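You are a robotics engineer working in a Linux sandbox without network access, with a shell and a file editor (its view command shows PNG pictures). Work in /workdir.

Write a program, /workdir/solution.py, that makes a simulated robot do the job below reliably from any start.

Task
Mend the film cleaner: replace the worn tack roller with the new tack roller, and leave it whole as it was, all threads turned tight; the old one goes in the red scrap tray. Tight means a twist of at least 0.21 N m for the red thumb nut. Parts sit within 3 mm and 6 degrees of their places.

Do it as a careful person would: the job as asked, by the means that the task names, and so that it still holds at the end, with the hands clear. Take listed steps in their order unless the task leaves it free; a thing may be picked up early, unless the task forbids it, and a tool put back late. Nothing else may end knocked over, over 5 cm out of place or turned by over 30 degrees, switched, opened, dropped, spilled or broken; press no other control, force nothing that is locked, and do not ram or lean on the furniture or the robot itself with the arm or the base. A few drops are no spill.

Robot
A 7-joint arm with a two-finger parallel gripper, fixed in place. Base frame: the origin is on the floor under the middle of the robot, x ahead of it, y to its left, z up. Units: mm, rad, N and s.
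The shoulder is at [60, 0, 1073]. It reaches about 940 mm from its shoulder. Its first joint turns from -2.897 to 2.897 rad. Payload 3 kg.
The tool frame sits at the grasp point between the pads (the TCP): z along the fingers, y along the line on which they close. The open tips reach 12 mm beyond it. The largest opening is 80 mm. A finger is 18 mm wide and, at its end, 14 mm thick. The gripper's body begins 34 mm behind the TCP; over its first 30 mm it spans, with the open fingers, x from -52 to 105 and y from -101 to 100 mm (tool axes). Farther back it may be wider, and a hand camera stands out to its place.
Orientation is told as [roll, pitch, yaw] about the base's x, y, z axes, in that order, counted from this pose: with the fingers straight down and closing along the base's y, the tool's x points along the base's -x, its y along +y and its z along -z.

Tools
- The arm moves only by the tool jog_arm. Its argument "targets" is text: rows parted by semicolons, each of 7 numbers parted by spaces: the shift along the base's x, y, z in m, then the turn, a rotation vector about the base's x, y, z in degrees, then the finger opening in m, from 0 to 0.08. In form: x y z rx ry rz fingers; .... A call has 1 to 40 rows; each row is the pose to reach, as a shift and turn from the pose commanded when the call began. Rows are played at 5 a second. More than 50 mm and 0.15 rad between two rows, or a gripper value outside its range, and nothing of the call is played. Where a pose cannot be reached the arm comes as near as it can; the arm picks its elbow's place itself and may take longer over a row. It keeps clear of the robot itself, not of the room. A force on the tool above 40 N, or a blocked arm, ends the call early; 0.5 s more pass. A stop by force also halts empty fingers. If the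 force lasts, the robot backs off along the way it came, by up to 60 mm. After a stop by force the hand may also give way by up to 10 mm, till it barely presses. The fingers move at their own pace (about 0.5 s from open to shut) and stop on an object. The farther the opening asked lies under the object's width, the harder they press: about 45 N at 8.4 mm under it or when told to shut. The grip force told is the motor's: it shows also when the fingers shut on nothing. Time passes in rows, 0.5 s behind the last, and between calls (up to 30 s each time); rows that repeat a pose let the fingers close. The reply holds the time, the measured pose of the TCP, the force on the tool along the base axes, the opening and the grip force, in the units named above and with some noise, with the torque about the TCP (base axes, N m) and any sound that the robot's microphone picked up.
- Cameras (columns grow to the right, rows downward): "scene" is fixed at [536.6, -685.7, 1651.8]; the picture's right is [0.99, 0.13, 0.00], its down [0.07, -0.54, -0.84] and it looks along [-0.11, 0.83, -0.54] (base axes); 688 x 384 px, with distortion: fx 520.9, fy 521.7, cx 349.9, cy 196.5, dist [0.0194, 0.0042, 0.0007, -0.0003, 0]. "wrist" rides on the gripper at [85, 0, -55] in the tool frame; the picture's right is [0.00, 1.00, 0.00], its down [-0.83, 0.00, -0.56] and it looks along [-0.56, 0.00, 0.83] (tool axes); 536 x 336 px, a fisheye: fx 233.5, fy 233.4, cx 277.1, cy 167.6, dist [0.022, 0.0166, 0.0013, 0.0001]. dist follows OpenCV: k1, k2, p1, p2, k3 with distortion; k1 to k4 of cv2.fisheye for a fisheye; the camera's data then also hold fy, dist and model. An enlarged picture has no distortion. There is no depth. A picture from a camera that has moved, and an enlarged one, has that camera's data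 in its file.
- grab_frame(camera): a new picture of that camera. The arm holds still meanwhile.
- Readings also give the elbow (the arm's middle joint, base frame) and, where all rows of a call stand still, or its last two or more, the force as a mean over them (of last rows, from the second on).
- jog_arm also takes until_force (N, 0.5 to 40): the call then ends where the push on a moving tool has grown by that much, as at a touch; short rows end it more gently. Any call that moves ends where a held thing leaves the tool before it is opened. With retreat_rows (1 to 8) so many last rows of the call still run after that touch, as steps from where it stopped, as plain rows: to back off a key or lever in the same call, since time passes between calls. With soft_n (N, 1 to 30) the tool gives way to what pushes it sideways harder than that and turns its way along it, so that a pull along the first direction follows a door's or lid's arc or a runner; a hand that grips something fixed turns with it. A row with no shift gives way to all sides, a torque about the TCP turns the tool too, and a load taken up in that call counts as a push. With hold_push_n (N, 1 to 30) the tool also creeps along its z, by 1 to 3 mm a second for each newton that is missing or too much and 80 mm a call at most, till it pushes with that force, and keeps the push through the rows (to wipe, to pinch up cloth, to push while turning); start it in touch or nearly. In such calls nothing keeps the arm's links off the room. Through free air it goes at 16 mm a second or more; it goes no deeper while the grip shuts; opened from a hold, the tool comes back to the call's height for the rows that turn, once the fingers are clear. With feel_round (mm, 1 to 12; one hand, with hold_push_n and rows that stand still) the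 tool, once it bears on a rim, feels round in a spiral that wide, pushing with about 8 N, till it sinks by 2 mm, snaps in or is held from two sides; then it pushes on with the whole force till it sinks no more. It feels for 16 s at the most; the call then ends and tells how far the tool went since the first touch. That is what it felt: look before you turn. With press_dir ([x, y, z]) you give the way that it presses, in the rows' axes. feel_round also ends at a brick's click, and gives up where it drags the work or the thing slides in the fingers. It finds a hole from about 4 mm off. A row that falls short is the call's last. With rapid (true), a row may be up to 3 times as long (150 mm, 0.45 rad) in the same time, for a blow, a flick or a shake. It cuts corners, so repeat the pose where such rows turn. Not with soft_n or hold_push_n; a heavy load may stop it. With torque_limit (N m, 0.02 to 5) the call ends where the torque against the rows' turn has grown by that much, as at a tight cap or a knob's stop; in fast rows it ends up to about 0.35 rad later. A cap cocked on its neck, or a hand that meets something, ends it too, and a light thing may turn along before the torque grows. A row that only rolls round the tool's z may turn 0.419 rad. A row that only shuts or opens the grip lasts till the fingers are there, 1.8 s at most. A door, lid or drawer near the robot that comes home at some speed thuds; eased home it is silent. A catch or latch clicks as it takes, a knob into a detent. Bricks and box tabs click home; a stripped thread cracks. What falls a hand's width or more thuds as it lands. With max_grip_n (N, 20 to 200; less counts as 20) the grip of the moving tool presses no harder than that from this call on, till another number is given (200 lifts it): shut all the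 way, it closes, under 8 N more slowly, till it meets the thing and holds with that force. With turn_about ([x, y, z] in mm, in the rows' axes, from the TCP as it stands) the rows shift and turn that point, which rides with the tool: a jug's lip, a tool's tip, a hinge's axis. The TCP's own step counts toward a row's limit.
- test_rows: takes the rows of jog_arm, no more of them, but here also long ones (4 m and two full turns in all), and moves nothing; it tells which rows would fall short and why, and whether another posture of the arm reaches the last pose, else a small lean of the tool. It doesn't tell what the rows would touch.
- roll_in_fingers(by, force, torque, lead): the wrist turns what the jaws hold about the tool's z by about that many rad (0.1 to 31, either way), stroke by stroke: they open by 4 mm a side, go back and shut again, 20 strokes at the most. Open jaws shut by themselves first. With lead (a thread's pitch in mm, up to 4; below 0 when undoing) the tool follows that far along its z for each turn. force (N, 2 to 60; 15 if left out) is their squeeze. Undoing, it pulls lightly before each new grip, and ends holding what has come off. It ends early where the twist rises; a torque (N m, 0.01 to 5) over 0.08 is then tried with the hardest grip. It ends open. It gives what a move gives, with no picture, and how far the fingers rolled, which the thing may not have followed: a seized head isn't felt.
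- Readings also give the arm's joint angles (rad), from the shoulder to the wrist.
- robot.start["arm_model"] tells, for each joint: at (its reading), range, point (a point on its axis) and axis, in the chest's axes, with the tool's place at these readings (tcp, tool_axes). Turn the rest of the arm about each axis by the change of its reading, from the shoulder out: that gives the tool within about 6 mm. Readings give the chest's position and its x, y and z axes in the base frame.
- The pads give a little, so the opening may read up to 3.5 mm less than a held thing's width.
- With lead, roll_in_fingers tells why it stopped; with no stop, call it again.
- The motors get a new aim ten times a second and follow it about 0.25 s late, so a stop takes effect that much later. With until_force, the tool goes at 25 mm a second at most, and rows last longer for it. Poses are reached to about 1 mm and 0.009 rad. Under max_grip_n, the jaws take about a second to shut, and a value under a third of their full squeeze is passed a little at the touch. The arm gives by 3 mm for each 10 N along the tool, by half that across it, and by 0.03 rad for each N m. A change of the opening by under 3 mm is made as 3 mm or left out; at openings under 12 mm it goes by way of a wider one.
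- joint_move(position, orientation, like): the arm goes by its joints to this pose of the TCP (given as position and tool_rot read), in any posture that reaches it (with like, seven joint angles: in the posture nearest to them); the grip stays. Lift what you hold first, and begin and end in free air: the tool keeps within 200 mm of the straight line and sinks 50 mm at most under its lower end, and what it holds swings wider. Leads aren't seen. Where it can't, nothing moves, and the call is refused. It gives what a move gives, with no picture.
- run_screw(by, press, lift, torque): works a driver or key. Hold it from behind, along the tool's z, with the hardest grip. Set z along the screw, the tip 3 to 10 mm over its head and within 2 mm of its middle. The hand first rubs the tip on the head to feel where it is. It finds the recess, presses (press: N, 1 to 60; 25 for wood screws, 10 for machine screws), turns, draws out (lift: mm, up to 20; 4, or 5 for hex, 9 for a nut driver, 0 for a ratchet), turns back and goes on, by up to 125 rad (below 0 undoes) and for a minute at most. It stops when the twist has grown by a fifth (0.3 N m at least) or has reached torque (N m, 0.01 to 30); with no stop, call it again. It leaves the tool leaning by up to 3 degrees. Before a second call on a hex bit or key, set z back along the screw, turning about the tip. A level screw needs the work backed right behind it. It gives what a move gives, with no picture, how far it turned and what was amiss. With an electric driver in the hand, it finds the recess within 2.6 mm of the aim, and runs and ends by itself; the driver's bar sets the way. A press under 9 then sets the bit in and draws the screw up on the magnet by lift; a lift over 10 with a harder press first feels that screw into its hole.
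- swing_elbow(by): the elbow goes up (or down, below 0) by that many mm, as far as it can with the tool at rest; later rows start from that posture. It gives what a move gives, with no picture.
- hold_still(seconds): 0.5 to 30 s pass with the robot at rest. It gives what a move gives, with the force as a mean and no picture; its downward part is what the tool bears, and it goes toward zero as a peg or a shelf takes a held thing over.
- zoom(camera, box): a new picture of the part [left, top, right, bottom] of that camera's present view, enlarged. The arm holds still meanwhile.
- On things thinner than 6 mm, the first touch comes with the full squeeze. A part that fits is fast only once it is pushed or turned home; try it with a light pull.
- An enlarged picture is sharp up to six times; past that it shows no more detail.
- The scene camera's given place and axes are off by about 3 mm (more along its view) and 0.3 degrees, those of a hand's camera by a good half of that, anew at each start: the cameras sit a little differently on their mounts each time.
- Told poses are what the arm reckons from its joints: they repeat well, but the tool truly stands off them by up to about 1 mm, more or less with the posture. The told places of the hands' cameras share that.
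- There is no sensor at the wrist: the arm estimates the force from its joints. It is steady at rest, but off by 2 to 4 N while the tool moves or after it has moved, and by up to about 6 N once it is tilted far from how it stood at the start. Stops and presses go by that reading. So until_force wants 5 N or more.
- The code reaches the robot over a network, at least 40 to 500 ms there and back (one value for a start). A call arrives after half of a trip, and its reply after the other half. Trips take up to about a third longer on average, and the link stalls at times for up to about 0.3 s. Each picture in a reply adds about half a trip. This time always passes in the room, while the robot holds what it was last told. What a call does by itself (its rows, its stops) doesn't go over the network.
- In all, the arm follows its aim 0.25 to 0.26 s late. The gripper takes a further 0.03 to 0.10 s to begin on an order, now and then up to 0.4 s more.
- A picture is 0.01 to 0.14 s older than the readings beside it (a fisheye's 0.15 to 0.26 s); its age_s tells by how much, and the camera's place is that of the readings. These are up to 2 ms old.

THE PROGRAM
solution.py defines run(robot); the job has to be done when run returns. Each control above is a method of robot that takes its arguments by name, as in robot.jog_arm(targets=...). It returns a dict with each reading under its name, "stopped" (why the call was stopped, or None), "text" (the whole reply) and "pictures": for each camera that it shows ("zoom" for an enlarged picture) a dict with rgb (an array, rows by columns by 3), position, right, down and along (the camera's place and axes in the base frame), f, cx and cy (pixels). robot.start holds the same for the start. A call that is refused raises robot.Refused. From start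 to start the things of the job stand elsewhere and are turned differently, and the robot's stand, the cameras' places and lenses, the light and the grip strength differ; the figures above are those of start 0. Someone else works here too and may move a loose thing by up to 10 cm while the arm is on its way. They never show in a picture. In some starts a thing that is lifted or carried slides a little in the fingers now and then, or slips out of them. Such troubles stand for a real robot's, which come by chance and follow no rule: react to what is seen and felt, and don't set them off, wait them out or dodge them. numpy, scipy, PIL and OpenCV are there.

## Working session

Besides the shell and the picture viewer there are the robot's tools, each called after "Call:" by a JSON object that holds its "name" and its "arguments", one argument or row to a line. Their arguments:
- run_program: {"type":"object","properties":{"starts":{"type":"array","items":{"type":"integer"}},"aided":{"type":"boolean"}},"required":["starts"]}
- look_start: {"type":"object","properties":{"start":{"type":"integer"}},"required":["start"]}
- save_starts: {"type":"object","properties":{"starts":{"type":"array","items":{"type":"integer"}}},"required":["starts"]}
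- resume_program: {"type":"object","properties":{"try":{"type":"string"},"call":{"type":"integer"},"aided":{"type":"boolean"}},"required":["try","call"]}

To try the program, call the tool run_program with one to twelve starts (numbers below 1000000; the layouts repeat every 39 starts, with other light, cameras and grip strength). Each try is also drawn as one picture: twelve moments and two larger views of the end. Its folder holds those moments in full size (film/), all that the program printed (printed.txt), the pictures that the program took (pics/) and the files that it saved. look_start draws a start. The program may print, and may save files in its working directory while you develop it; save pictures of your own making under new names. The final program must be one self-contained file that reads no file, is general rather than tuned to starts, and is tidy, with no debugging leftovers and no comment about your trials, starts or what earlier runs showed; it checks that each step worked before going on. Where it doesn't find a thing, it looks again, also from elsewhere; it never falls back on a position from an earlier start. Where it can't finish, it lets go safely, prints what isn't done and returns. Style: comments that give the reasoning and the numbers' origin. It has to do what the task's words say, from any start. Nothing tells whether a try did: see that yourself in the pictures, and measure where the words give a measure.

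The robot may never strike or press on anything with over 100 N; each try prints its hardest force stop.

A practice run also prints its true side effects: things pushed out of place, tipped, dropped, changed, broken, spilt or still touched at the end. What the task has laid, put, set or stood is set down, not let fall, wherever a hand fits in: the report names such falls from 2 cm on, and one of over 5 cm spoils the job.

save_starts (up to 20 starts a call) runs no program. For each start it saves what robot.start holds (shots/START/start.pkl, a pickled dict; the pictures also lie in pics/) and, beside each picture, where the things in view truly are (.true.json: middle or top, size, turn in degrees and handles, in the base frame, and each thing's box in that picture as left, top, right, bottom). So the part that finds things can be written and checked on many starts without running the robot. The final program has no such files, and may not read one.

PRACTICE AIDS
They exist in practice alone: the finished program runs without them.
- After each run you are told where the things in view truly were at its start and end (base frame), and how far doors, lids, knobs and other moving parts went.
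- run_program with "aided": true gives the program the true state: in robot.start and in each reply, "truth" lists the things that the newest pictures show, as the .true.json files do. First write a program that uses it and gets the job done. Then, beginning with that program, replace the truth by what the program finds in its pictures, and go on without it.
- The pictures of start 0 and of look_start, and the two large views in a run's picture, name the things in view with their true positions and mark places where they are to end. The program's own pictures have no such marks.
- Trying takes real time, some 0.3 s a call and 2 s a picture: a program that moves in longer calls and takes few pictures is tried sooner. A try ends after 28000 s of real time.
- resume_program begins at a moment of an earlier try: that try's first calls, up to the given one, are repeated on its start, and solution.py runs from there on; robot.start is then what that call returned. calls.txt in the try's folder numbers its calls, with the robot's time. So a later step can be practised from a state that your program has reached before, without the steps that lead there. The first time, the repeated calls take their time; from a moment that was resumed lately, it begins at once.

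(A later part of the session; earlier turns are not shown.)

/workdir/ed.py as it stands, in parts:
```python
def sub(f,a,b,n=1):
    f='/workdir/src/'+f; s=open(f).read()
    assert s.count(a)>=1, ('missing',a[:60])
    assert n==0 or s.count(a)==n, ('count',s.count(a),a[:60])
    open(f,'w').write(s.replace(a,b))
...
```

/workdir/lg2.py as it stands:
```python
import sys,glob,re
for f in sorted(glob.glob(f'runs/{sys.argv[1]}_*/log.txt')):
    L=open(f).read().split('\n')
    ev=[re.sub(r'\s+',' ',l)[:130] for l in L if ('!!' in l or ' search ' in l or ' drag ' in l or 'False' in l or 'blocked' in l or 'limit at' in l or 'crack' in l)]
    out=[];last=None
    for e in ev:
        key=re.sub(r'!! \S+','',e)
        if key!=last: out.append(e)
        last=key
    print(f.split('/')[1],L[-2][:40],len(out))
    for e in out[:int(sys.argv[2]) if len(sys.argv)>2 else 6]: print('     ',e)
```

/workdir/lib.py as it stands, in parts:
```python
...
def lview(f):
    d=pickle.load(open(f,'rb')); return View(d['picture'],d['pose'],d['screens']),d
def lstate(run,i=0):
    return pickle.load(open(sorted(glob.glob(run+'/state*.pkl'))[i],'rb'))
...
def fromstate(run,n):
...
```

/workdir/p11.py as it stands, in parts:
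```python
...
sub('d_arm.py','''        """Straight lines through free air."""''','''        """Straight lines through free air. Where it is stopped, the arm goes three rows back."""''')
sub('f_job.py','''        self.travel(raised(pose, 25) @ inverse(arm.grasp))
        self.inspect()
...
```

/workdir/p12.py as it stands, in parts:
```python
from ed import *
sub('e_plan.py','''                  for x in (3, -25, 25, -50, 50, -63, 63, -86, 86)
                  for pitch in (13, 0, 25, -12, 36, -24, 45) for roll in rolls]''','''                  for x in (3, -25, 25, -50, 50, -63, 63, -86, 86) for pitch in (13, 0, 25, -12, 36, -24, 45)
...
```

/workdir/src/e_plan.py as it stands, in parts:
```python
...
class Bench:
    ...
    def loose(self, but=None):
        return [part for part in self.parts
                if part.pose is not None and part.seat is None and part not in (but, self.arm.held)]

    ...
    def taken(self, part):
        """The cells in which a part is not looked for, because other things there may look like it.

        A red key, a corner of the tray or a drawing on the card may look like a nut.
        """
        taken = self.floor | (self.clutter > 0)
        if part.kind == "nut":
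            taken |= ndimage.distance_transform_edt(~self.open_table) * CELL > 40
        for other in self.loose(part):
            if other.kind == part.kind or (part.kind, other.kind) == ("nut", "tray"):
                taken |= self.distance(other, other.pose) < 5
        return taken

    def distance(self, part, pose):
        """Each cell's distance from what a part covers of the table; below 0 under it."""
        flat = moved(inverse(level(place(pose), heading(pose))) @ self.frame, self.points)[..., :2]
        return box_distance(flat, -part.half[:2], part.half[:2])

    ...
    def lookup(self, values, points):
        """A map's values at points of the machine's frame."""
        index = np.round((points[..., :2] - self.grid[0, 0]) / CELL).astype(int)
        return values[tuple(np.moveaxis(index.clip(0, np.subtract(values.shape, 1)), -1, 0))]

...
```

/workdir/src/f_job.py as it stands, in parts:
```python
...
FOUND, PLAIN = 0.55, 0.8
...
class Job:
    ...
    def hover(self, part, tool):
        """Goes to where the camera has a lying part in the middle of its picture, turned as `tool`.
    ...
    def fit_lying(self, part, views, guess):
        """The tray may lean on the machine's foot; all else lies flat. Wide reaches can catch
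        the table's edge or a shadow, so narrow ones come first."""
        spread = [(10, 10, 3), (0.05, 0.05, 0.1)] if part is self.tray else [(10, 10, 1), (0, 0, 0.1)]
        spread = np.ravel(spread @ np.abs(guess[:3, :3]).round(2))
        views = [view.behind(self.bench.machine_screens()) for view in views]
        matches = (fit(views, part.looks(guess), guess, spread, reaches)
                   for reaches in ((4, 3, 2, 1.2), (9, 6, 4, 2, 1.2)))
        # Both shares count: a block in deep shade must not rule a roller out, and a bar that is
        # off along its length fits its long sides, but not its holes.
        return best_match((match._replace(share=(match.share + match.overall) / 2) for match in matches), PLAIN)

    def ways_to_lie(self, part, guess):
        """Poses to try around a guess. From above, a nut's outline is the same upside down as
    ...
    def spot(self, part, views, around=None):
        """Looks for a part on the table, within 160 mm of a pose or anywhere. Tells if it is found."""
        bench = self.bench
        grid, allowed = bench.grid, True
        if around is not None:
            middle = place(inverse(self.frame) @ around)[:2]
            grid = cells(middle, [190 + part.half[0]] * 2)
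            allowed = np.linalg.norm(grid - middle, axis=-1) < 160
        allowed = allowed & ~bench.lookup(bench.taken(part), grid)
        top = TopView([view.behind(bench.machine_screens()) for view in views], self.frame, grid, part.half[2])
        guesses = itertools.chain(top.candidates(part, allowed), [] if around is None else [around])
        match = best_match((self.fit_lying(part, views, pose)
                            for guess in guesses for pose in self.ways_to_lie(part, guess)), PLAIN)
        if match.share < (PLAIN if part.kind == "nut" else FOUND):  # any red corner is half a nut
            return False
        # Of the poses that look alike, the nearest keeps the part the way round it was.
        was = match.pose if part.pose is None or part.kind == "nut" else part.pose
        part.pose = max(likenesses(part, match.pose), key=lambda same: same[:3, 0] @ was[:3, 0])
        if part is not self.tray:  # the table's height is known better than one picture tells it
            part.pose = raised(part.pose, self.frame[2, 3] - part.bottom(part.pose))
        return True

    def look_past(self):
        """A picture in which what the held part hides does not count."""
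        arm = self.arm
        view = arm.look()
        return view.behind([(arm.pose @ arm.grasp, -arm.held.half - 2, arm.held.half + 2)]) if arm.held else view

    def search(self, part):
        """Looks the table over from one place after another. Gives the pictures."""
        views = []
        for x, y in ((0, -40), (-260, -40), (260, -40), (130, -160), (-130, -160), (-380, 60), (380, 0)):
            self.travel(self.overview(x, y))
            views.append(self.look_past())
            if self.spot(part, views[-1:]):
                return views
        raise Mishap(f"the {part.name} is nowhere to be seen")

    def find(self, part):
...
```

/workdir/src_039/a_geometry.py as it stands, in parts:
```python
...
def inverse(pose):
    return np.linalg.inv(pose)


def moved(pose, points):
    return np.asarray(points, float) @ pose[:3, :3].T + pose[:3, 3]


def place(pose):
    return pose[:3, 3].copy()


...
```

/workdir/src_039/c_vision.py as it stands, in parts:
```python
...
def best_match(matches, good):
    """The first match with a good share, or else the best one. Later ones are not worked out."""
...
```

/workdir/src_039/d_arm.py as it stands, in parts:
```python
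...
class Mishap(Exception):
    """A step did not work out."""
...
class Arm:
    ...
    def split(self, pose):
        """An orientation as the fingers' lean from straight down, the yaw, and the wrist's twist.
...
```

View /workdir/pics/v.png

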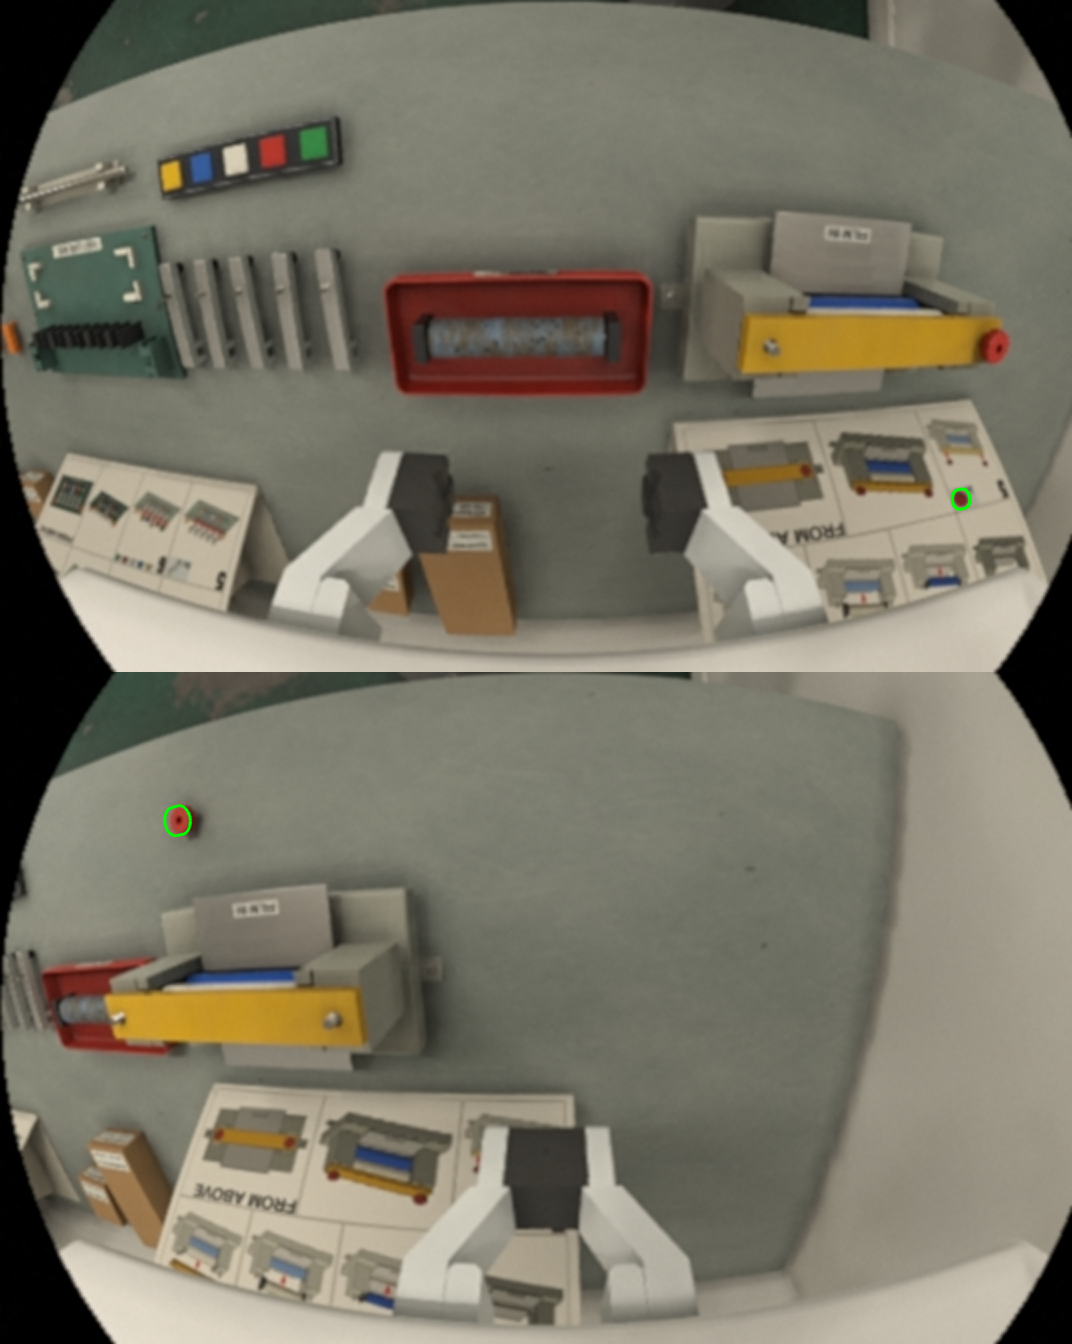

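```bash
cd /workdir; cat > q2.py <<'E'
import glob,re
for f in sorted(glob.glob('runs/0[2-4]*/log.txt')):
    r=f.split('/')[1]
    if r[:3] not in ('029','033','039','040','047'): continue
    L=open(f).read().split('\n')
    for i,l in enumerate(L):
        if 'left the tool' in l or ('not in the fingers' in l and not any('left the tool' in x or 'not in the fingers' in x for x in L[max(i-3,0):i])):
            part=[x for x in L[:i] if '=====' in x][-1].split('=====')[1]
            z=re.search(r' z ([\d.]+)',l)
            prev=[x for x in L[:i] if 'close_on' in x][-1]
            nxt=[re.sub(r'\s+',' ',x)[13:95] for x in L[i:i+25] if ('spot' in x or 'on_machine' in x or 'in_tray' in x) and 'False' not in x][:1]
            print(r,part,'z',z and round(float(z[1])-740),'dt',round(float(l.split()[0])-float(prev.split()[0]),1),nxt)
E
python q2.py
```

```text
029_start120  bridge bar z 80 dt 5.3 ['ot bridge bar True (-119.3 -179.0 5.6|r0.0 p0.0 y-1.0) (1.0, 1.0) n 1 ']
029_start120  right thumb nut z 176 dt 1.8 ['spot right thumb nut True (77.4 -197.3 8.3|r0.0 p0.0 y-135.4) (1.0, 1.0) n 2 ']
029_start132  left thumb nut z 180 dt 4.7 ['ot left thumb nut True (-108.6 -127.2 8.3|r0.0 p0.0 y46.3) (1.0, 1.0) n 3 ']
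029_start141  bridge bar z 160 dt 0.0 ['pot bridge bar True (-449.4 -209.6 5.3|r0.0 p0.0 y-0.0) (1.0, 1.0) n 1 ']
029_start141  bridge bar z 180 dt 1.7 ['pot bridge bar True (-255.6 -117.7 5.3|r0.0 p0.0 y-0.8) (0.98, 0.99) n 2 ']
033_start301  left thumb nut z 38 dt 4.8 ['ot left thumb nut True (-164.3 -147.5 8.5|r0.0 p0.0 y43.2) (1.0, 1.0) n 3 ']
033_start301  white adhesive roll z 105 dt 1.8 ['pot white adhesive roll True (285.5 -105.3 18.0|r0.0 p0.0 y-0.1) (1.0, 1.0) n 12 ']
033_start301  left thumb nut z 51 dt 1.9 ['spot left thumb nut True (-165.5 -149.5 8.5|r0.0 p0.0 y46.3) (1.0, 1.0) n 4 ']
033_start301  left thumb nut z 164 dt 1.9 ['spot left thumb nut True (-164.7 -150.8 8.5|r0.0 p0.0 y44.4) (1.0, 1.0) n 4 ']
033_start303  new tack roller z 181 dt 1.9 ['pot new tack roller True (-290.4 -176.5 18.0|r0.0 p0.0 y-12.4) (0.0, 0.12) n 51 ']
039_start407  white adhesive roll z 124 dt 8.9 ['pot white adhesive roll True (285.7 -121.7 18.0|r0.0 p0.0 y3.0) (0.86, 0.92) n 1 ']
039_start409  bridge bar z 121 dt 5.2 ['ot bridge bar True (88.6 -193.4 6.0|r0.0 p0.0 y0.4) (1.0, 1.0) n 1 ']
040_start413  left thumb nut z 180 dt 5.2 ['ot left thumb nut True (-226.0 -65.6 8.5|r0.0 p0.0 y88.0) (1.0, 1.0) n 3 ']
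040_start413  white adhesive roll z 111 dt 2.0 ['pot white adhesive roll True (-313.2 -182.0 18.0|r0.0 p0.0 y-0.3) (1.0, 1.0) n 22 ']
040_start419  left thumb nut z 179 dt 4.6 ['ot left thumb nut True (-156.1 -57.2 8.5|r0.0 p0.0 y-135.4) (0.92, 0.96) n 1 ']
040_start420  left thumb nut z 180 dt 5.1 ['ot left thumb nut True (-106.8 -128.6 8.5|r0.0 p0.0 y47.5) (1.0, 1.0) n 3 ']
047_start441  left thumb nut z 40 dt 4.6 ['ot left thumb nut True (-227.7 -58.5 8.5|r0.0 p0.0 y2.0) (1.0, 1.0) n 3 ']
047_start441  bridge bar z 181 dt 5.2 ['pot bridge bar True (-42.0 -168.3 6.0|r0.0 p0.0 y0.4) (1.0, 1.0) n 1 ']
047_start442  left thumb nut z 25 dt 10.7 ['ot left thumb nut True (-107.1 -206.8 8.5|r0.0 p0.0 y179.8) (1.0, 1.0) n 1 ']
047_start443  new tack roller z 84 dt 1.9 ['pot new tack roller True (-375.0 -110.2 18.0|r0.0 p0.0 y10.4) (0.8, 0.91) n 4 ']
047_start444  white adhesive roll z 89 dt 2.0 ['pot white adhesive roll True (45.4 -195.5 18.0|r0.0 p0.0 y-0.3) (1.0, 1.0) n 1 ']
047_start449  left thumb nut z 174 dt 4.7 ['ot left thumb nut True (-104.0 -163.7 8.5|r0.0 p0.0 y-1.6) (1.0, 1.0) n 3 ']
047_start450  left thumb nut z 180 dt 2.0 ['spot left thumb nut True (111.9 -165.7 14.6|r-177.9 p90.0 y0.0) (1.0, 1.0) n 69 ']
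```

```bash
cd /workdir; ls -d runs/*start300*; grep -n "new tack" runs/033_start300/log.txt | head -20 | cut -c1-200; cat runs/033_start300/printed.txt | tail -5 | cut -c1-300; python - <<'E'
from lib import *
d=lstate('runs/033_start300')
print(d['frame'], d['shoulder'], moved(inverse(d['frame']),d['shoulder']))
E
```

```text
runs/033_start300
runs/034_start300
runs/035_start300
runs/036_start300
3:   68.3 #37 spot new tack roller True (-261.3 7.9 18.0|r0.0 p0.0 y148.3) (0.85, 0.91) n 1 
98:  722.3 #176 ===== new tack roller
99:  722.3 #176 pick new tack roller (16.6 -778.1 -739.3|r0.0 p-13.0 y44.9)
102:  732.2 #179  spot new tack roller True (-260.4 8.3 18.0|r0.0 p0.0 y148.4) (0.64, 0.82) n 31 
107:  744.1 #185  spot new tack roller False False (0.0, 0.03) n 12 
108:  744.1 #185  search new tack roller
110:  751.0 #188   spot new tack roller True (-271.4 100.7 18.0|r0.0 p0.0 y148.7) (0.83, 0.94) n 2 
113:  757.9 #191  spot new tack roller True (-272.5 101.5 18.0|r0.0 p0.0 y148.7) (0.75, 0.8) n 10 
115:  757.9 #191  drag new tack roller
116:  757.9 #191    !! plan_drag the hand has no room at the new tack roller
117:  757.9 #191   !! drag the hand has no room at the new tack roller
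118:  757.9 #191  !! pick the hand has no room at the new tack roller
120:  761.6 #192 pick new tack roller (16.6 -778.1 -739.3|r0.0 p-13.0 y44.9)
123:  767.4 #195  spot new tack roller True (-272.7 101.3 18.0|r0.0 p0.0 y148.7) (0.79, 0.84) n 10 
125:  767.4 #195  drag new tack roller
126:  767.4 #195    !! plan_drag the hand has no room at the new tack roller
127:  767.4 #195   !! drag the hand has no room at the new tack roller
128:  767.4 #195  !! pick the hand has no room at the new tack roller
130:  771.1 #196 pick new tack roller (16.6 -778.1 -739.3|r0.0 p-13.0 y44.9)
133:  776.9 #199  spot new tack roller True (-272.5 100.6 18.0|r0.0 p0.0 y148.6) (0.78, 0.82) n 10 
Trying again: the hand has no room at the new tack roller.
Trying again: the hand has no room at the new tack roller.
Trying again: the hand has no room at the new tack roller.
Trying again: the hand has no room at the new tack roller.
Stopped: the new tack roller could not be brought to its place. Not done: put in the new tack roller; put in the white adhesive roll; put in the bridge bar; tighten the left thumb nut; tighten the right thumb nut.
[[  0.71   0.71   0.   540.9 ]
 [ -0.71   0.71   0.   562.49]
 [  0.     0.     1.   739.3 ]
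 [  0.     0.     0.     1.  ]] [  60.    -0.2 1073.1] [  57.13 -737.99  333.8 ]
```

```bash
cd /workdir; cat ed.py; cp -r src src_047; python - <<'E'
from ed import *
sub('f_job.py','''        allowed = allowed & ~bench.lookup(bench.taken(part), grid)
''','''        allowed = allowed & ~bench.lookup(bench.taken(part), grid)
        if part.kind == "nut":  # seen at a flat angle, a drawing on the card seems to lie on the table
            allowed &= np.linalg.norm(grid - place(inverse(self.frame) @ views[-1].pose)[:2], axis=-1) < 400
''')
sub('f_job.py','''        """The tray may lean on the machine's foot; all else lies flat. Wide reaches can catch
        the table's edge or a shadow, so narrow ones come first."""''','''        """Fits a part that lies on the table. Only the tray may tilt: it can lean on the machine's
        foot. Wide reaches can catch the table's edge or a shadow, so narrow ones come first."""''')
E
cat > q3.py <<'E'
from lib import *
run='runs/047_start450'
j=fromstate(run,339); j.nuts[0].seat=j.seats[j.nuts[0]]
for n in (345,348,351,363,375):
    v,d=lview(f'{run}/v{n:04d}.pkl')
    print(n,j.spot(j.nuts[1],[v]))
j=fromstate(run,271)
for n in (296,299):
    v,d=lview(f'{run}/v{n:04d}.pkl')
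    r=j.spot(j.nuts[0],[v]); print(n,r,place(inverse(j.frame)@j.nuts[0].pose),place(inverse(j.frame)@j.nuts[1].pose))
E
python q3.py; ./build.sh
```

```text
def sub(f,a,b,n=1):
    f='/workdir/src/'+f; s=open(f).read()
    assert s.count(a)>=1, ('missing',a[:60])
    assert n==0 or s.count(a)==n, ('count',s.count(a),a[:60])
    open(f,'w').write(s.replace(a,b))
def between(f,a,b,new):
    f='/workdir/src/'+f; s=open(f).read()
    assert s.count(a)==1,('count',s.count(a),a)
    i=s.index(a); j=s.index(b,i+len(a)) if b else len(s)
    open(f,'w').write(s[:i]+new+s[j:])
345 False
348 False
351 False
363 False
375 False
296 False [-195.23 -134.92    8.5 ] [ 104.29 -164.94    8.5 ]
299 True [ 111.87 -165.72   14.65] [ 104.29 -164.94    8.5 ]
```

```bash
cd /workdir; python - <<'E'
from ed import *
sub('e_plan.py','taken |= self.distance(other, other.pose) < 5','taken |= self.distance(other, other.pose) < 10')
E
python q3.py; ./build.sh
```

```text
345 False
348 False
351 False
363 False
375 False
296 False [-195.23 -134.92    8.5 ] [ 104.29 -164.94    8.5 ]
299 True [ 111.84 -165.43   14.65] [ 104.29 -164.94    8.5 ]
```

```bash
cd /workdir; python - <<'E'
from ed import *
sub('e_plan.py','taken |= self.distance(other, other.pose) < 10','taken |= self.distance(other, other.pose) < 5')
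sub('f_job.py','''        match = best_match((self.fit_lying(part, views, pose)
                            for guess in guesses for pose in self.ways_to_lie(part, guess)), PLAIN)
''','''        matches = (self.fit_lying(part, views, pose) for guess in guesses for pose in self.ways_to_lie(part, guess))
        # A fit may slide onto a neighbour of the same shape.
        twins = [place(other.pose) for other in bench.loose(part) if other.kind == part.kind]
        match = best_match((match for match in matches if match.share > 0
                            and all(np.linalg.norm(place(match.pose) - twin) > 20 for twin in twins)), PLAIN)
''')
E
python q3.py; ./build.sh; awk 'length>120' src/[a-f]*.py
```

```text
345 False
348 False
351 False
363 False
375 False
296 False [-195.23 -134.92    8.5 ] [ 104.29 -164.94    8.5 ]
299 True [ 123.5  -169.07   12.34] [ 104.29 -164.94    8.5 ]
```

```bash
cd /workdir; python - <<'E'
from ed import *
sub('f_job.py','''            if self.spot(part, views[-1:]):
                return views
        raise Mishap(f"the {part.name} is nowhere to be seen")
''','''            found = self.spot(part, views[-1:])
            if found and part.kind == "nut":  # from up here it is a dozen pixels wide, so make sure
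                self.hover(part, self.arm.pose)
                found = self.spot(part, [self.look_past()], part.pose)
            if found:
                return views
        raise Mishap(f"the {part.name} is nowhere to be seen")
''')
E
./build.sh; awk 'length>120' src/[a-f]*.py
```

```text
(no output)
```

Call:
{"name": "run_program", "arguments": {
  "starts": [457,458,459,460,461,462,463,464,465,466,467,468]
}}

```text
start 457: the program ran to its end; ended at 1368 s after 338 calls; force stops 0; side effects: none; picture: runs/048_start457/film.png
truly, at the start (base frame, mm): new tack roller middle [201.0, 544.0, 758.0], turned -154.0 degrees; white adhesive roll middle [470.0, 421.0, 837.0], turned -45.0 degrees; yellow bridge bar middle [470.0, 421.0, 862.0], turned -45.0 degrees; red thumb nut middle [391.0, 500.0, 877.0], turned -45.0 degrees; red thumb nut middle [549.0, 342.0, 877.0], turned -45.0 degrees; worn tack roller middle [470.0, 421.0, 801.0], turned -45.0 degrees; red scrap tray top [697.0, 237.0, 744.0], turned -45.0 degrees
truly, at the end (base frame, mm): new tack roller middle [470.0, 421.0, 801.0], turned 135.0 degrees; white adhesive roll middle [470.0, 421.0, 837.0], turned -45.0 degrees; yellow bridge bar middle [470.0, 421.0, 862.0], turned -45.0 degrees; red thumb nut middle [391.0, 500.0, 877.0], turned -108.0 degrees; red thumb nut middle [549.0, 342.0, 877.0], turned 70.0 degrees; worn tack roller middle [697.0, 237.0, 762.0], turned -45.0 degrees; red scrap tray top [697.0, 237.0, 744.0], turned -45.0 degrees
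Done: take off the left thumb nut.
Done: take off the right thumb nut.
Done: take off the bridge bar.
Done: take off the white adhesive roll.
Done: lay the worn tack roller in the tray.
Done: put in the new tack roller.
Done: put in the white adhesive roll.
Done: put in the bridge bar.
Done: tighten the left thumb nut.
Done: tighten the right thumb nut.

start 458: the program ran to its end; ended at 1370 s after 337 calls; force stops 0; side effects: none; picture: runs/048_start458/film.png
truly, at the start (base frame, mm): new tack roller middle [389.0, 716.0, 758.0], turned 53.0 degrees; white adhesive roll middle [576.0, 456.0, 837.0], turned -45.0 degrees; yellow bridge bar middle [576.0, 456.0, 862.0], turned -45.0 degrees; red thumb nut middle [497.0, 535.0, 877.0], turned -45.0 degrees; red thumb nut middle [655.0, 377.0, 877.0], turned -45.0 degrees; worn tack roller middle [576.0, 456.0, 801.0], turned -45.0 degrees; red scrap tray top [803.0, 272.0, 744.0], turned -45.0 degrees
truly, at the end (base frame, mm): new tack roller middle [576.0, 456.0, 801.0], turned -45.0 degrees; white adhesive roll middle [576.0, 456.0, 837.0], turned -45.0 degrees; yellow bridge bar middle [576.0, 456.0, 862.0], turned -45.0 degrees; red thumb nut middle [497.0, 535.0, 877.0], turned 41.0 degrees; red thumb nut middle [655.0, 377.0, 877.0], turned 73.0 degrees; worn tack roller middle [803.0, 272.0, 762.0], turned -38.0 degrees; red scrap tray top [803.0, 272.0, 744.0], turned -45.0 degrees
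Done: take off the left thumb nut.
Done: take off the right thumb nut.
Done: take off the bridge bar.
Done: take off the white adhesive roll.
Done: lay the worn tack roller in the tray.
Done: put in the new tack roller.
Done: put in the white adhesive roll.
Done: put in the bridge bar.
Done: tighten the left thumb nut.
Done: tighten the right thumb nut.

start 459: the program ran to its end; ended at 1480 s after 360 calls; force stops 0; side effects: none; picture: runs/048_start459/film.png
truly, at the start (base frame, mm): new tack roller middle [254.0, 645.0, 758.0], turned 72.0 degrees; white adhesive roll middle [506.0, 456.0, 837.0], turned -45.0 degrees; yellow bridge bar middle [506.0, 456.0, 862.0], turned -45.0 degrees; red thumb nut middle [426.0, 535.0, 877.0], turned -45.0 degrees; red thumb nut middle [585.0, 377.0, 877.0], turned -45.0 degrees; worn tack roller middle [506.0, 456.0, 801.0], turned -45.0 degrees; red scrap tray top [732.0, 272.0, 744.0], turned -45.0 degrees
truly, at the end (base frame, mm): new tack roller middle [505.0, 456.0, 801.0], turned 135.0 degrees; white adhesive roll middle [506.0, 457.0, 837.0], turned -45.0 degrees; yellow bridge bar middle [506.0, 457.0, 862.0], turned -45.0 degrees; red thumb nut middle [426.0, 535.0, 877.0], turned 59.0 degrees; red thumb nut middle [585.0, 377.0, 877.0], turned 76.0 degrees; worn tack roller middle [725.0, 266.0, 762.0], turned 134.0 degrees; red scrap tray top [732.0, 272.0, 744.0], turned -45.0 degrees
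Done: take off the left thumb nut.
Done: take off the right thumb nut.
Done: take off the bridge bar.
Done: take off the white adhesive roll.
Done: lay the worn tack roller in the tray.
Done: put in the new tack roller.
Done: put in the white adhesive roll.
Done: put in the bridge bar.
Done: tighten the left thumb nut.
Done: tighten the right thumb nut.

start 460: the program ran to its end; ended at 1422 s after 372 calls; force stops 0; side effects: none; picture: runs/048_start460/film.png
truly, at the start (base frame, mm): new tack roller middle [478.0, 575.0, 758.0], turned -145.0 degrees; white adhesive roll middle [647.0, 456.0, 837.0], turned -45.0 degrees; yellow bridge bar middle [647.0, 456.0, 862.0], turned -45.0 degrees; red thumb nut middle [568.0, 535.0, 877.0], turned -45.0 degrees; red thumb nut middle [726.0, 377.0, 877.0], turned -45.0 degrees; worn tack roller middle [647.0, 456.0, 801.0], turned -45.0 degrees; red scrap tray top [873.0, 272.0, 744.0], turned -45.0 degrees
truly, at the end (base frame, mm): new tack roller middle [646.0, 456.0, 801.0], turned 135.0 degrees; white adhesive roll middle [647.0, 456.0, 837.0], turned -45.0 degrees; yellow bridge bar middle [647.0, 456.0, 862.0], turned -45.0 degrees; red thumb nut middle [568.0, 535.0, 877.0], turned 59.0 degrees; red thumb nut middle [726.0, 377.0, 877.0], turned 87.0 degrees; worn tack roller middle [869.0, 289.0, 762.0], turned -44.0 degrees; red scrap tray top [870.0, 268.0, 744.0], turned -45.0 degrees
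Done: take off the left thumb nut.
Done: take off the right thumb nut.
Done: take off the bridge bar.
Done: take off the white adhesive roll.
Done: lay the worn tack roller in the tray.
Done: put in the new tack roller.
Done: put in the white adhesive roll.
Trying again: the bridge bar is not in the fingers.
Done: put in the bridge bar.
Done: tighten the left thumb nut.
Done: tighten the right thumb nut.

start 461: the program ran to its end; ended at 1322 s after 315 calls; force stops 0; side effects: none; picture: runs/048_start461/film.png
truly, at the start (base frame, mm): new tack roller middle [194.0, 687.0, 758.0], turned 56.0 degrees; white adhesive roll middle [435.0, 527.0, 837.0], turned -45.0 degrees; yellow bridge bar middle [435.0, 527.0, 862.0], turned -45.0 degrees; red thumb nut middle [356.0, 606.0, 877.0], turned -45.0 degrees; red thumb nut middle [514.0, 448.0, 877.0], turned -45.0 degrees; worn tack roller middle [435.0, 527.0, 801.0], turned -45.0 degrees; red scrap tray top [661.0, 343.0, 744.0], turned -45.0 degrees
truly, at the end (base frame, mm): new tack roller middle [435.0, 527.0, 801.0], turned 135.0 degrees; white adhesive roll middle [435.0, 527.0, 837.0], turned -45.0 degrees; yellow bridge bar middle [435.0, 527.0, 862.0], turned -45.0 degrees; red thumb nut middle [356.0, 606.0, 877.0], turned 69.0 degrees; red thumb nut middle [514.0, 448.0, 877.0], turned 81.0 degrees; worn tack roller middle [662.0, 343.0, 762.0], turned -52.0 degrees; red scrap tray top [661.0, 343.0, 744.0], turned -45.0 degrees; leaflet middle [644.0, 641.0, 873.0], turned -43.0 degrees
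Done: take off the left thumb nut.
Done: take off the right thumb nut.
Done: take off the bridge bar.
Done: take off the white adhesive roll.
Done: lay the worn tack roller in the tray.
Done: put in the new tack roller.
Done: put in the white adhesive roll.
Done: put in the bridge bar.
Done: tighten the left thumb nut.
Done: tighten the right thumb nut.

start 462: the program ran to its end; ended at 1448 s after 336 calls; force stops 0; side effects: none; picture: runs/048_start462/film.png
truly, at the start (base frame, mm): new tack roller middle [355.0, 609.0, 758.0], turned 139.0 degrees; white adhesive roll middle [541.0, 421.0, 837.0], turned -45.0 degrees; yellow bridge bar middle [541.0, 421.0, 862.0], turned -45.0 degrees; red thumb nut middle [462.0, 500.0, 877.0], turned -45.0 degrees; red thumb nut middle [620.0, 342.0, 877.0], turned -45.0 degrees; worn tack roller middle [541.0, 421.0, 801.0], turned -45.0 degrees; red scrap tray top [767.0, 237.0, 744.0], turned -45.0 degrees; leaflet middle [594.0, 652.0, 873.0], turned -44.0 degrees
truly, at the end (base frame, mm): new tack roller middle [540.0, 421.0, 801.0], turned 135.0 degrees; white adhesive roll middle [541.0, 421.0, 837.0], turned -45.0 degrees; yellow bridge bar middle [541.0, 421.0, 862.0], turned -45.0 degrees; red thumb nut middle [462.0, 500.0, 877.0], turned 40.0 degrees; red thumb nut middle [620.0, 342.0, 877.0], turned 75.0 degrees; worn tack roller middle [767.0, 237.0, 762.0], turned 127.0 degrees; red scrap tray top [769.0, 235.0, 744.0], turned -45.0 degrees; leaflet middle [594.0, 652.0, 873.0], turned -44.0 degrees
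Done: take off the left thumb nut.
Done: take off the right thumb nut.
Done: take off the bridge bar.
Done: take off the white adhesive roll.
Done: lay the worn tack roller in the tray.
Trying again: the new tack roller is not in the fingers.
Done: put in the new tack roller.
Done: put in the white adhesive roll.
Done: put in the bridge bar.
Done: tighten the left thumb nut.
Done: tighten the right thumb nut.

start 463: the program ran to its end; ended at 1412 s after 356 calls; force stops 0; side effects: none; picture: runs/048_start463/film.png
truly, at the start (base frame, mm): new tack roller middle [260.0, 704.0, 758.0], turned -173.0 degrees; white adhesive roll middle [506.0, 527.0, 837.0], turned -45.0 degrees; yellow bridge bar middle [506.0, 527.0, 862.0], turned -45.0 degrees; red thumb nut middle [426.0, 606.0, 877.0], turned -45.0 degrees; red thumb nut middle [585.0, 448.0, 877.0], turned -45.0 degrees; worn tack roller middle [506.0, 527.0, 801.0], turned -45.0 degrees; red scrap tray top [732.0, 343.0, 744.0], turned -45.0 degrees
truly, at the end (base frame, mm): new tack roller middle [505.0, 527.0, 801.0], turned -45.0 degrees; white adhesive roll middle [506.0, 527.0, 837.0], turned -45.0 degrees; yellow bridge bar middle [505.0, 527.0, 862.0], turned -45.0 degrees; red thumb nut middle [426.0, 606.0, 877.0], turned 51.0 degrees; red thumb nut middle [585.0, 448.0, 877.0], turned 77.0 degrees; worn tack roller middle [726.0, 337.0, 762.0], turned -45.0 degrees; red scrap tray top [732.0, 343.0, 744.0], turned -45.0 degrees
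Done: take off the left thumb nut.
Done: take off the right thumb nut.
Done: take off the bridge bar.
Done: take off the white adhesive roll.
Done: lay the worn tack roller in the tray.
Done: put in the new tack roller.
Done: put in the white adhesive roll.
Done: put in the bridge bar.
Done: tighten the left thumb nut.
Done: tighten the right thumb nut.

start 464: the program ran to its end; ended at 1457 s after 391 calls; force stops 0; side effects: none; picture: runs/048_start464/film.png
truly, at the start (base frame, mm): new tack roller middle [337.0, 689.0, 758.0], turned 22.0 degrees; white adhesive roll middle [541.0, 491.0, 837.0], turned -45.0 degrees; yellow bridge bar middle [541.0, 491.0, 862.0], turned -45.0 degrees; red thumb nut middle [462.0, 571.0, 877.0], turned -45.0 degrees; red thumb nut middle [620.0, 412.0, 877.0], turned -45.0 degrees; worn tack roller middle [541.0, 491.0, 801.0], turned -45.0 degrees; red scrap tray top [767.0, 308.0, 744.0], turned -45.0 degrees
truly, at the end (base frame, mm): new tack roller middle [541.0, 492.0, 801.0], turned -45.0 degrees; white adhesive roll middle [540.0, 492.0, 837.0], turned -45.0 degrees; yellow bridge bar middle [541.0, 492.0, 862.0], turned -45.0 degrees; red thumb nut middle [462.0, 571.0, 877.0], turned 37.0 degrees; red thumb nut middle [620.0, 412.0, 877.0], turned 70.0 degrees; worn tack roller middle [767.0, 307.0, 762.0], turned -52.0 degrees; red scrap tray top [767.0, 308.0, 744.0], turned -45.0 degrees
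Done: take off the left thumb nut.
Done: take off the right thumb nut.
Done: take off the bridge bar.
Done: take off the white adhesive roll.
Done: lay the worn tack roller in the tray.
Done: put in the new tack roller.
Trying again: the white adhesive roll is not in the fingers.
Done: put in the white adhesive roll.
Trying again: the bridge bar is not in the fingers.
Done: put in the bridge bar.
Done: tighten the left thumb nut.
Done: tighten the right thumb nut.

start 465: the program ran to its end; ended at 1482 s after 350 calls; force stops 0; side effects: none; picture: runs/048_start465/film.png
truly, at the start (base frame, mm): new tack roller middle [362.0, 820.0, 758.0], turned -110.0 degrees; white adhesive roll middle [435.0, 527.0, 837.0], turned -45.0 degrees; yellow bridge bar middle [435.0, 527.0, 862.0], turned -45.0 degrees; red thumb nut middle [356.0, 606.0, 877.0], turned -45.0 degrees; red thumb nut middle [514.0, 448.0, 877.0], turned -45.0 degrees; worn tack roller middle [435.0, 527.0, 801.0], turned -45.0 degrees; red scrap tray top [661.0, 343.0, 744.0], turned -45.0 degrees; red scrap tray middle [661.0, 343.0, 755.0], turned -45.0 degrees
truly, at the end (base frame, mm): new tack roller middle [435.0, 527.0, 801.0], turned 135.0 degrees; white adhesive roll middle [435.0, 527.0, 837.0], turned -45.0 degrees; yellow bridge bar middle [435.0, 527.0, 862.0], turned -45.0 degrees; red thumb nut middle [356.0, 606.0, 877.0], turned 63.0 degrees; red thumb nut middle [514.0, 448.0, 877.0], turned 80.0 degrees; worn tack roller middle [662.0, 341.0, 762.0], turned -38.0 degrees; red scrap tray top [661.0, 343.0, 744.0], turned -45.0 degrees; leaflet middle [644.0, 664.0, 873.0], turned -33.0 degrees
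Done: take off the left thumb nut.
Done: take off the right thumb nut.
Done: take off the bridge bar.
Done: take off the white adhesive roll.
Done: lay the worn tack roller in the tray.
Done: put in the new tack roller.
Done: put in the white adhesive roll.
Done: put in the bridge bar.
Done: tighten the left thumb nut.
Done: tighten the right thumb nut.

start 466: the program ran to its end; ended at 1459 s after 397 calls; force stops 0; side effects: none; picture: runs/048_start466/film.png
truly, at the start (base frame, mm): new tack roller middle [723.0, 249.0, 758.0], turned -139.0 degrees; white adhesive roll middle [730.0, -85.0, 837.0], turned -90.0 degrees; yellow bridge bar middle [730.0, -85.0, 862.0], turned -90.0 degrees; red thumb nut middle [730.0, 27.0, 877.0], turned -90.0 degrees; red thumb nut middle [730.0, -197.0, 877.0], turned -90.0 degrees; worn tack roller middle [730.0, -85.0, 801.0], turned -90.0 degrees; red scrap tray top [740.0, -287.0, 748.0], turned 178.0 degrees
truly, at the end (base frame, mm): new tack roller middle [730.0, -85.0, 801.0], turned -90.0 degrees; white adhesive roll middle [730.0, -85.0, 837.0], turned -90.0 degrees; yellow bridge bar middle [731.0, -84.0, 862.0], turned -90.0 degrees; red thumb nut middle [730.0, 27.0, 877.0], turned 48.0 degrees; red thumb nut middle [730.0, -197.0, 877.0], turned 37.0 degrees; worn tack roller middle [740.0, -294.0, 765.0], turned 177.0 degrees; red scrap tray top [739.0, -287.0, 748.0], turned 178.0 degrees; red scrap tray middle [739.0, -288.0, 759.0], turned 178.0 degrees
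Done: take off the left thumb nut.
Done: take off the right thumb nut.
Done: take off the bridge bar.
Done: take off the white adhesive roll.
Trying again: the worn tack roller does not lie in the tray.
Done: lay the worn tack roller in the tray.
Done: put in the new tack roller.
Done: put in the white adhesive roll.
Done: put in the bridge bar.
Done: tighten the left thumb nut.
Done: tighten the right thumb nut.

start 467: the program ran to its end; ended at 1371 s after 317 calls; force stops 0; side effects: none; picture: runs/048_start467/film.png
truly, at the start (base frame, mm): new tack roller middle [263.0, 662.0, 758.0], turned -122.0 degrees; white adhesive roll middle [506.0, 598.0, 837.0], turned -45.0 degrees; yellow bridge bar middle [506.0, 598.0, 862.0], turned -45.0 degrees; red thumb nut middle [426.0, 677.0, 877.0], turned -45.0 degrees; red thumb nut middle [585.0, 518.0, 877.0], turned -45.0 degrees; worn tack roller middle [506.0, 598.0, 801.0], turned -45.0 degrees; red scrap tray top [732.0, 414.0, 744.0], turned -45.0 degrees
truly, at the end (base frame, mm): new tack roller middle [505.0, 597.0, 801.0], turned -45.0 degrees; white adhesive roll middle [506.0, 598.0, 837.0], turned -45.0 degrees; yellow bridge bar middle [506.0, 598.0, 862.0], turned -45.0 degrees; red thumb nut middle [426.0, 677.0, 877.0], turned 56.0 degrees; red thumb nut middle [585.0, 518.0, 877.0], turned 77.0 degrees; worn tack roller middle [733.0, 414.0, 762.0], turned -38.0 degrees; red scrap tray top [732.0, 414.0, 744.0], turned -45.0 degrees
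Done: take off the left thumb nut.
Done: take off the right thumb nut.
Done: take off the bridge bar.
Done: take off the white adhesive roll.
Done: lay the worn tack roller in the tray.
Done: put in the new tack roller.
Done: put in the white adhesive roll.
Done: put in the bridge bar.
Done: tighten the left thumb nut.
Done: tighten the right thumb nut.

start 468: the program ran to its end; ended at 1297 s after 312 calls; force stops 0; side effects: none; picture: runs/048_start468/film.png
truly, at the start (base frame, mm): new tack roller middle [142.0, 724.0, 758.0], turned -160.0 degrees; white adhesive roll middle [470.0, 491.0, 837.0], turned -45.0 degrees; yellow bridge bar middle [470.0, 491.0, 862.0], turned -45.0 degrees; red thumb nut middle [391.0, 571.0, 877.0], turned -45.0 degrees; red thumb nut middle [549.0, 412.0, 877.0], turned -45.0 degrees; worn tack roller middle [470.0, 491.0, 801.0], turned -45.0 degrees; red scrap tray top [697.0, 308.0, 744.0], turned -45.0 degrees; red scrap tray middle [697.0, 308.0, 755.0], turned -45.0 degrees
truly, at the end (base frame, mm): new tack roller middle [470.0, 491.0, 801.0], turned 135.0 degrees; white adhesive roll middle [471.0, 491.0, 837.0], turned -45.0 degrees; yellow bridge bar middle [470.0, 492.0, 862.0], turned -45.0 degrees; red thumb nut middle [391.0, 571.0, 877.0], turned 102.0 degrees; red thumb nut middle [549.0, 412.0, 877.0], turned 78.0 degrees; worn tack roller middle [697.0, 309.0, 762.0], turned -45.0 degrees; red scrap tray top [697.0, 308.0, 744.0], turned -45.0 degrees; leaflet middle [685.0, 622.0, 873.0], turned -37.0 degrees
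Done: take off the left thumb nut.
Done: take off the right thumb nut.
Done: take off the bridge bar.
Done: take off the white adhesive roll.
Done: lay the worn tack roller in the tray.
Done: put in the new tack roller.
Done: put in the white adhesive roll.
Done: put in the bridge bar.
Done: tighten the left thumb nut.
Done: tighten the right thumb nut.
```

```bash
cd /workdir; python lg2.py 048; awk '/===== worn/,/===== new/' runs/048_start466/log.txt | cut -c1-210; sed -n 1,4p runs/048_start466/log.txt | cut -c1-200
```

```text
048_start457  1368.1 #338 end; real 1064 cpu 21 0
048_start458  1369.8 #337 end; real 1096 cpu 21 0
048_start459  1479.5 #360 end; real 1104 cpu 23 0
048_start460  1422.3 #372 end; real 1081 cpu 31 1
       910.9 #266 !! line_up the bridge bar is not in the fingers
048_start461  1322.2 #315 end; real 1071 cpu 22 0
048_start462  1447.5 #336 end; real 1116 cpu 25 1
       737.3 #152 !! park the new tack roller is not in the fingers
048_start463  1412.2 #356 end; real 1084 cpu 31 0
048_start464  1456.9 #391 end; real 1137 cpu 39 3
       817.5 #224 !! line_up the white adhesive roll is not in the fingers
       930.9 #280 !! line_up the bridge bar is not in the fingers
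       943.3 #288 on_machine bridge bar False (0.01, 0.01) n 16 
048_start465  1481.7 #350 end; real 1113 cpu 24 0
048_start466  1459.2 #397 end; real 1119 cpu 34 3
       696.0 #162 in_tray worn tack roller False (201.0 26.6 12.1|r2.4 p3.7 y77.6) (0.18, 0.33) 
       696.0 #162 !! scrap the worn tack roller does not lie in the tray
       707.1 #169 on_machine worn tack roller False (0.52, 0.52) n 47 
048_start467  1371.2 #317 end; real 1058 cpu 22 0
048_start468  1296.8 #312 end; real 1018 cpu 20 0
  589.8 #113 ===== worn tack roller
  589.8 #113 lift_out worn tack roller
  589.8 #113  route 3 180 (3.0 0.0 178.0|r0.0 p-13.0 y-0.0)
  597.3 #115  settle (2.8 0.2 92.9|r-0.1 p-12.9 y0.1) want (3.0 0.0 93.0|r0.0 p-13.0 y-0.0) j3 0.129
  602.7 #117  close_on worn tack roller 33.6 34.0 (2.4 0.0 61.2|r-0.2 p-12.9 y0.1)
  615.7 #121  inspect (0.3 0.1 168.0|r-0.0 p0.3 y0.0) (0.95, 0.97) n 1 hold [ 2.1 -0.  -0.3] tool (2.5 0.1 167.7|r-0.2 p-12.9 y0.1) 
  615.7 #121 scrap worn tack roller
  615.7 #121  route 3 187 (310.2 -64.2 175.0|r0.0 p-20.0 y-92.8)
  622.8 #124  inspect (310.5 -62.7 174.7|r0.2 p-7.1 y-92.7) (0.98, 0.99) n 1 hold [ 2.1 -0.  -0.1] tool (310.4 -64.8 174.9|r0.0 p-20.0 y-92.7) 
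  624.1 #126  spot scrap tray True (199.9 10.0 14.4|r-0.0 p-1.4 y87.0) (1.0, 1.0) n 1 
  624.1 #126  plan_scrapping (199.9 9.8 21.4|r0.0 p1.4 y-93.0) (202.5 59.7 22.6|r0.0 p1.4 y-93.0)
  624.1 #126  park worn tack roller (-85.2 -780.5 -740.3|r0.0 p0.0 y90.0)
  624.1 #126   route 5 82 (-117.9 -210.0 42.9|r-0.2 p-12.9 y0.1)
  635.5 #129   inspect (-120.0 -209.8 43.4|r0.1 p0.0 y0.1) (0.98, 0.99) n 1 hold [ 2.1 -0.  -0.1] tool (-117.9 -209.8 43.3|r-0.1 p-12.9 y0.1) 
  635.5 #129   set_down (-120.0 -210.0 18.0|r0.0 p0.0 y0.0)
  636.9 #131    > jog_arm {'until_force': 7} stopped in row 14: FORCE [] [1.7, 0.7, -2.4] 33.6  z 758.3 j3,7 [0.068, -0.822]  640.2
  644.2 #133   route 3 70 (-120.0 -210.0 175.0|r0.0 p-20.0 y0.1)
  647.7 #136   spot worn tack roller True (-120.4 -209.1 18.0|r0.0 p0.0 y-0.1) (0.81, 0.91) n 1 
  647.7 #136  pick worn tack roller (-85.2 -780.5 -740.3|r0.0 p0.0 y90.0)
  647.7 #136   plan_pick (-170.4 -209.1 18.0|r0.0 p0.0 y-0.1) 55.5
  647.7 #136   route 3 174 (-120.4 -209.1 175.0|r0.0 p-20.0 y-0.1)
  651.0 #139   spot worn tack roller True (-120.7 -209.0 18.0|r0.0 p0.0 y0.0) (0.81, 0.9) n 1 
  651.0 #139   plan_pick (-170.7 -209.0 18.0|r0.0 p0.0 y0.0) 55.5
  651.0 #139   route 3 71 (-170.7 -209.0 63.0|r0.0 p0.0 y0.0)
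  656.6 #143   settle (-170.7 -209.3 48.4|r0.1 p-0.1 y-0.0) want (-170.2 -209.3 47.9|r0.0 p0.0 y-0.1) j3 0.23
  662.0 #145   close_on worn tack roller 33.5 34.3 (-169.9 -209.1 17.7|r-0.1 p0.0 y-0.3)
  663.8 #146  route 5 83 (306.3 -65.0 175.0|r0.0 p-20.0 y-93.0)
  673.7 #149  inspect (304.8 -110.9 192.4|r0.4 p-19.7 y-92.9) (1.0, 1.0) n 2 hold [-49.8  -0.   -0.8] tool (307.1 -64.4 174.9|r0.3 p-20.2 y-92.9) 
  675.0 #151  spot scrap tray True (199.0 10.4 14.0|r-0.4 p-2.0 y86.4) (0.96, 0.96) n 2 
  675.0 #151  plan_scrapping (207.9 9.5 21.5|r0.4 p2.0 y-93.6) (211.0 59.3 22.4|r0.3 p1.5 y-93.6)
  675.0 #151  route 3 132 (211.0 59.3 64.4|r0.3 p1.5 y-93.6)
  680.4 #154  set_down (207.9 9.5 21.5|r0.4 p2.0 y-93.6)
  682.2 #156   > jog_arm {'until_force': 7} stopped in row 11: FORCE [] [-1.3, 1.0, -0.3] 33.5  z 765.9 j3,7 [-0.019, -0.344]  685.1
  685.1 #157   > jog_arm {'until_force': 13} stopped in row 9: FORCE [] [-1.7, 1.3, 1.3] 33.5  z 765.8 j3,7 [-0.016, -0.346]  687.4
  691.8 #159   route 3 161 (191.3 -8.1 175.0|r0.0 p-20.0 y-93.2)
  696.0 #162   spot scrap tray True (203.6 17.3 15.3|r3.0 p3.2 y88.2) (0.84, 0.84) n 1 
  696.0 #162  in_tray worn tack roller False (201.0 26.6 12.1|r2.4 p3.7 y77.6) (0.18, 0.33) 
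  696.0 #162  !! scrap the worn tack roller does not lie in the tray
  696.0 #162 get_clear
  699.4 #163 recover worn tack roller
  699.4 #163   route 3 190 (0.0 -35.0 190.0|r0.0 p0.0 y-90.0)
  703.9 #166   route 3 190 (0.0 30.0 190.0|r0.0 p0.0 y-90.0)
  707.1 #169  on_machine worn tack roller False (0.52, 0.52) n 47 
  707.1 #169   route 3 180 (188.1 -19.5 175.0|r0.0 p-20.0 y-90.0)
  714.0 #172   spot scrap tray True (203.3 15.6 16.2|r2.9 p2.4 y88.3) (0.89, 0.89) n 1 
  714.0 #172  in_tray worn tack roller True (209.8 9.9 28.9|r-2.8 p-2.5 y-93.2) (0.57, 0.81) 
  714.0 #172 ===== new tack roller
   62.7 #37 measure_machine [730.5  -85.04 740.33] -89.98736119771293 (0.92, 0.97) [ 3.4   2.77 -3.7 ] 
   62.7 #37 spot scrap tray True (204.1 10.1 18.3|r4.5 p-0.7 y87.7) (0.97, 0.97) n 8 
   62.7 #37 spot new tack roller True (-333.7 -6.0 18.0|r0.0 p0.0 y131.3) (0.92, 0.94) n 1 
   62.7 #37 ===== left thumb nut
```

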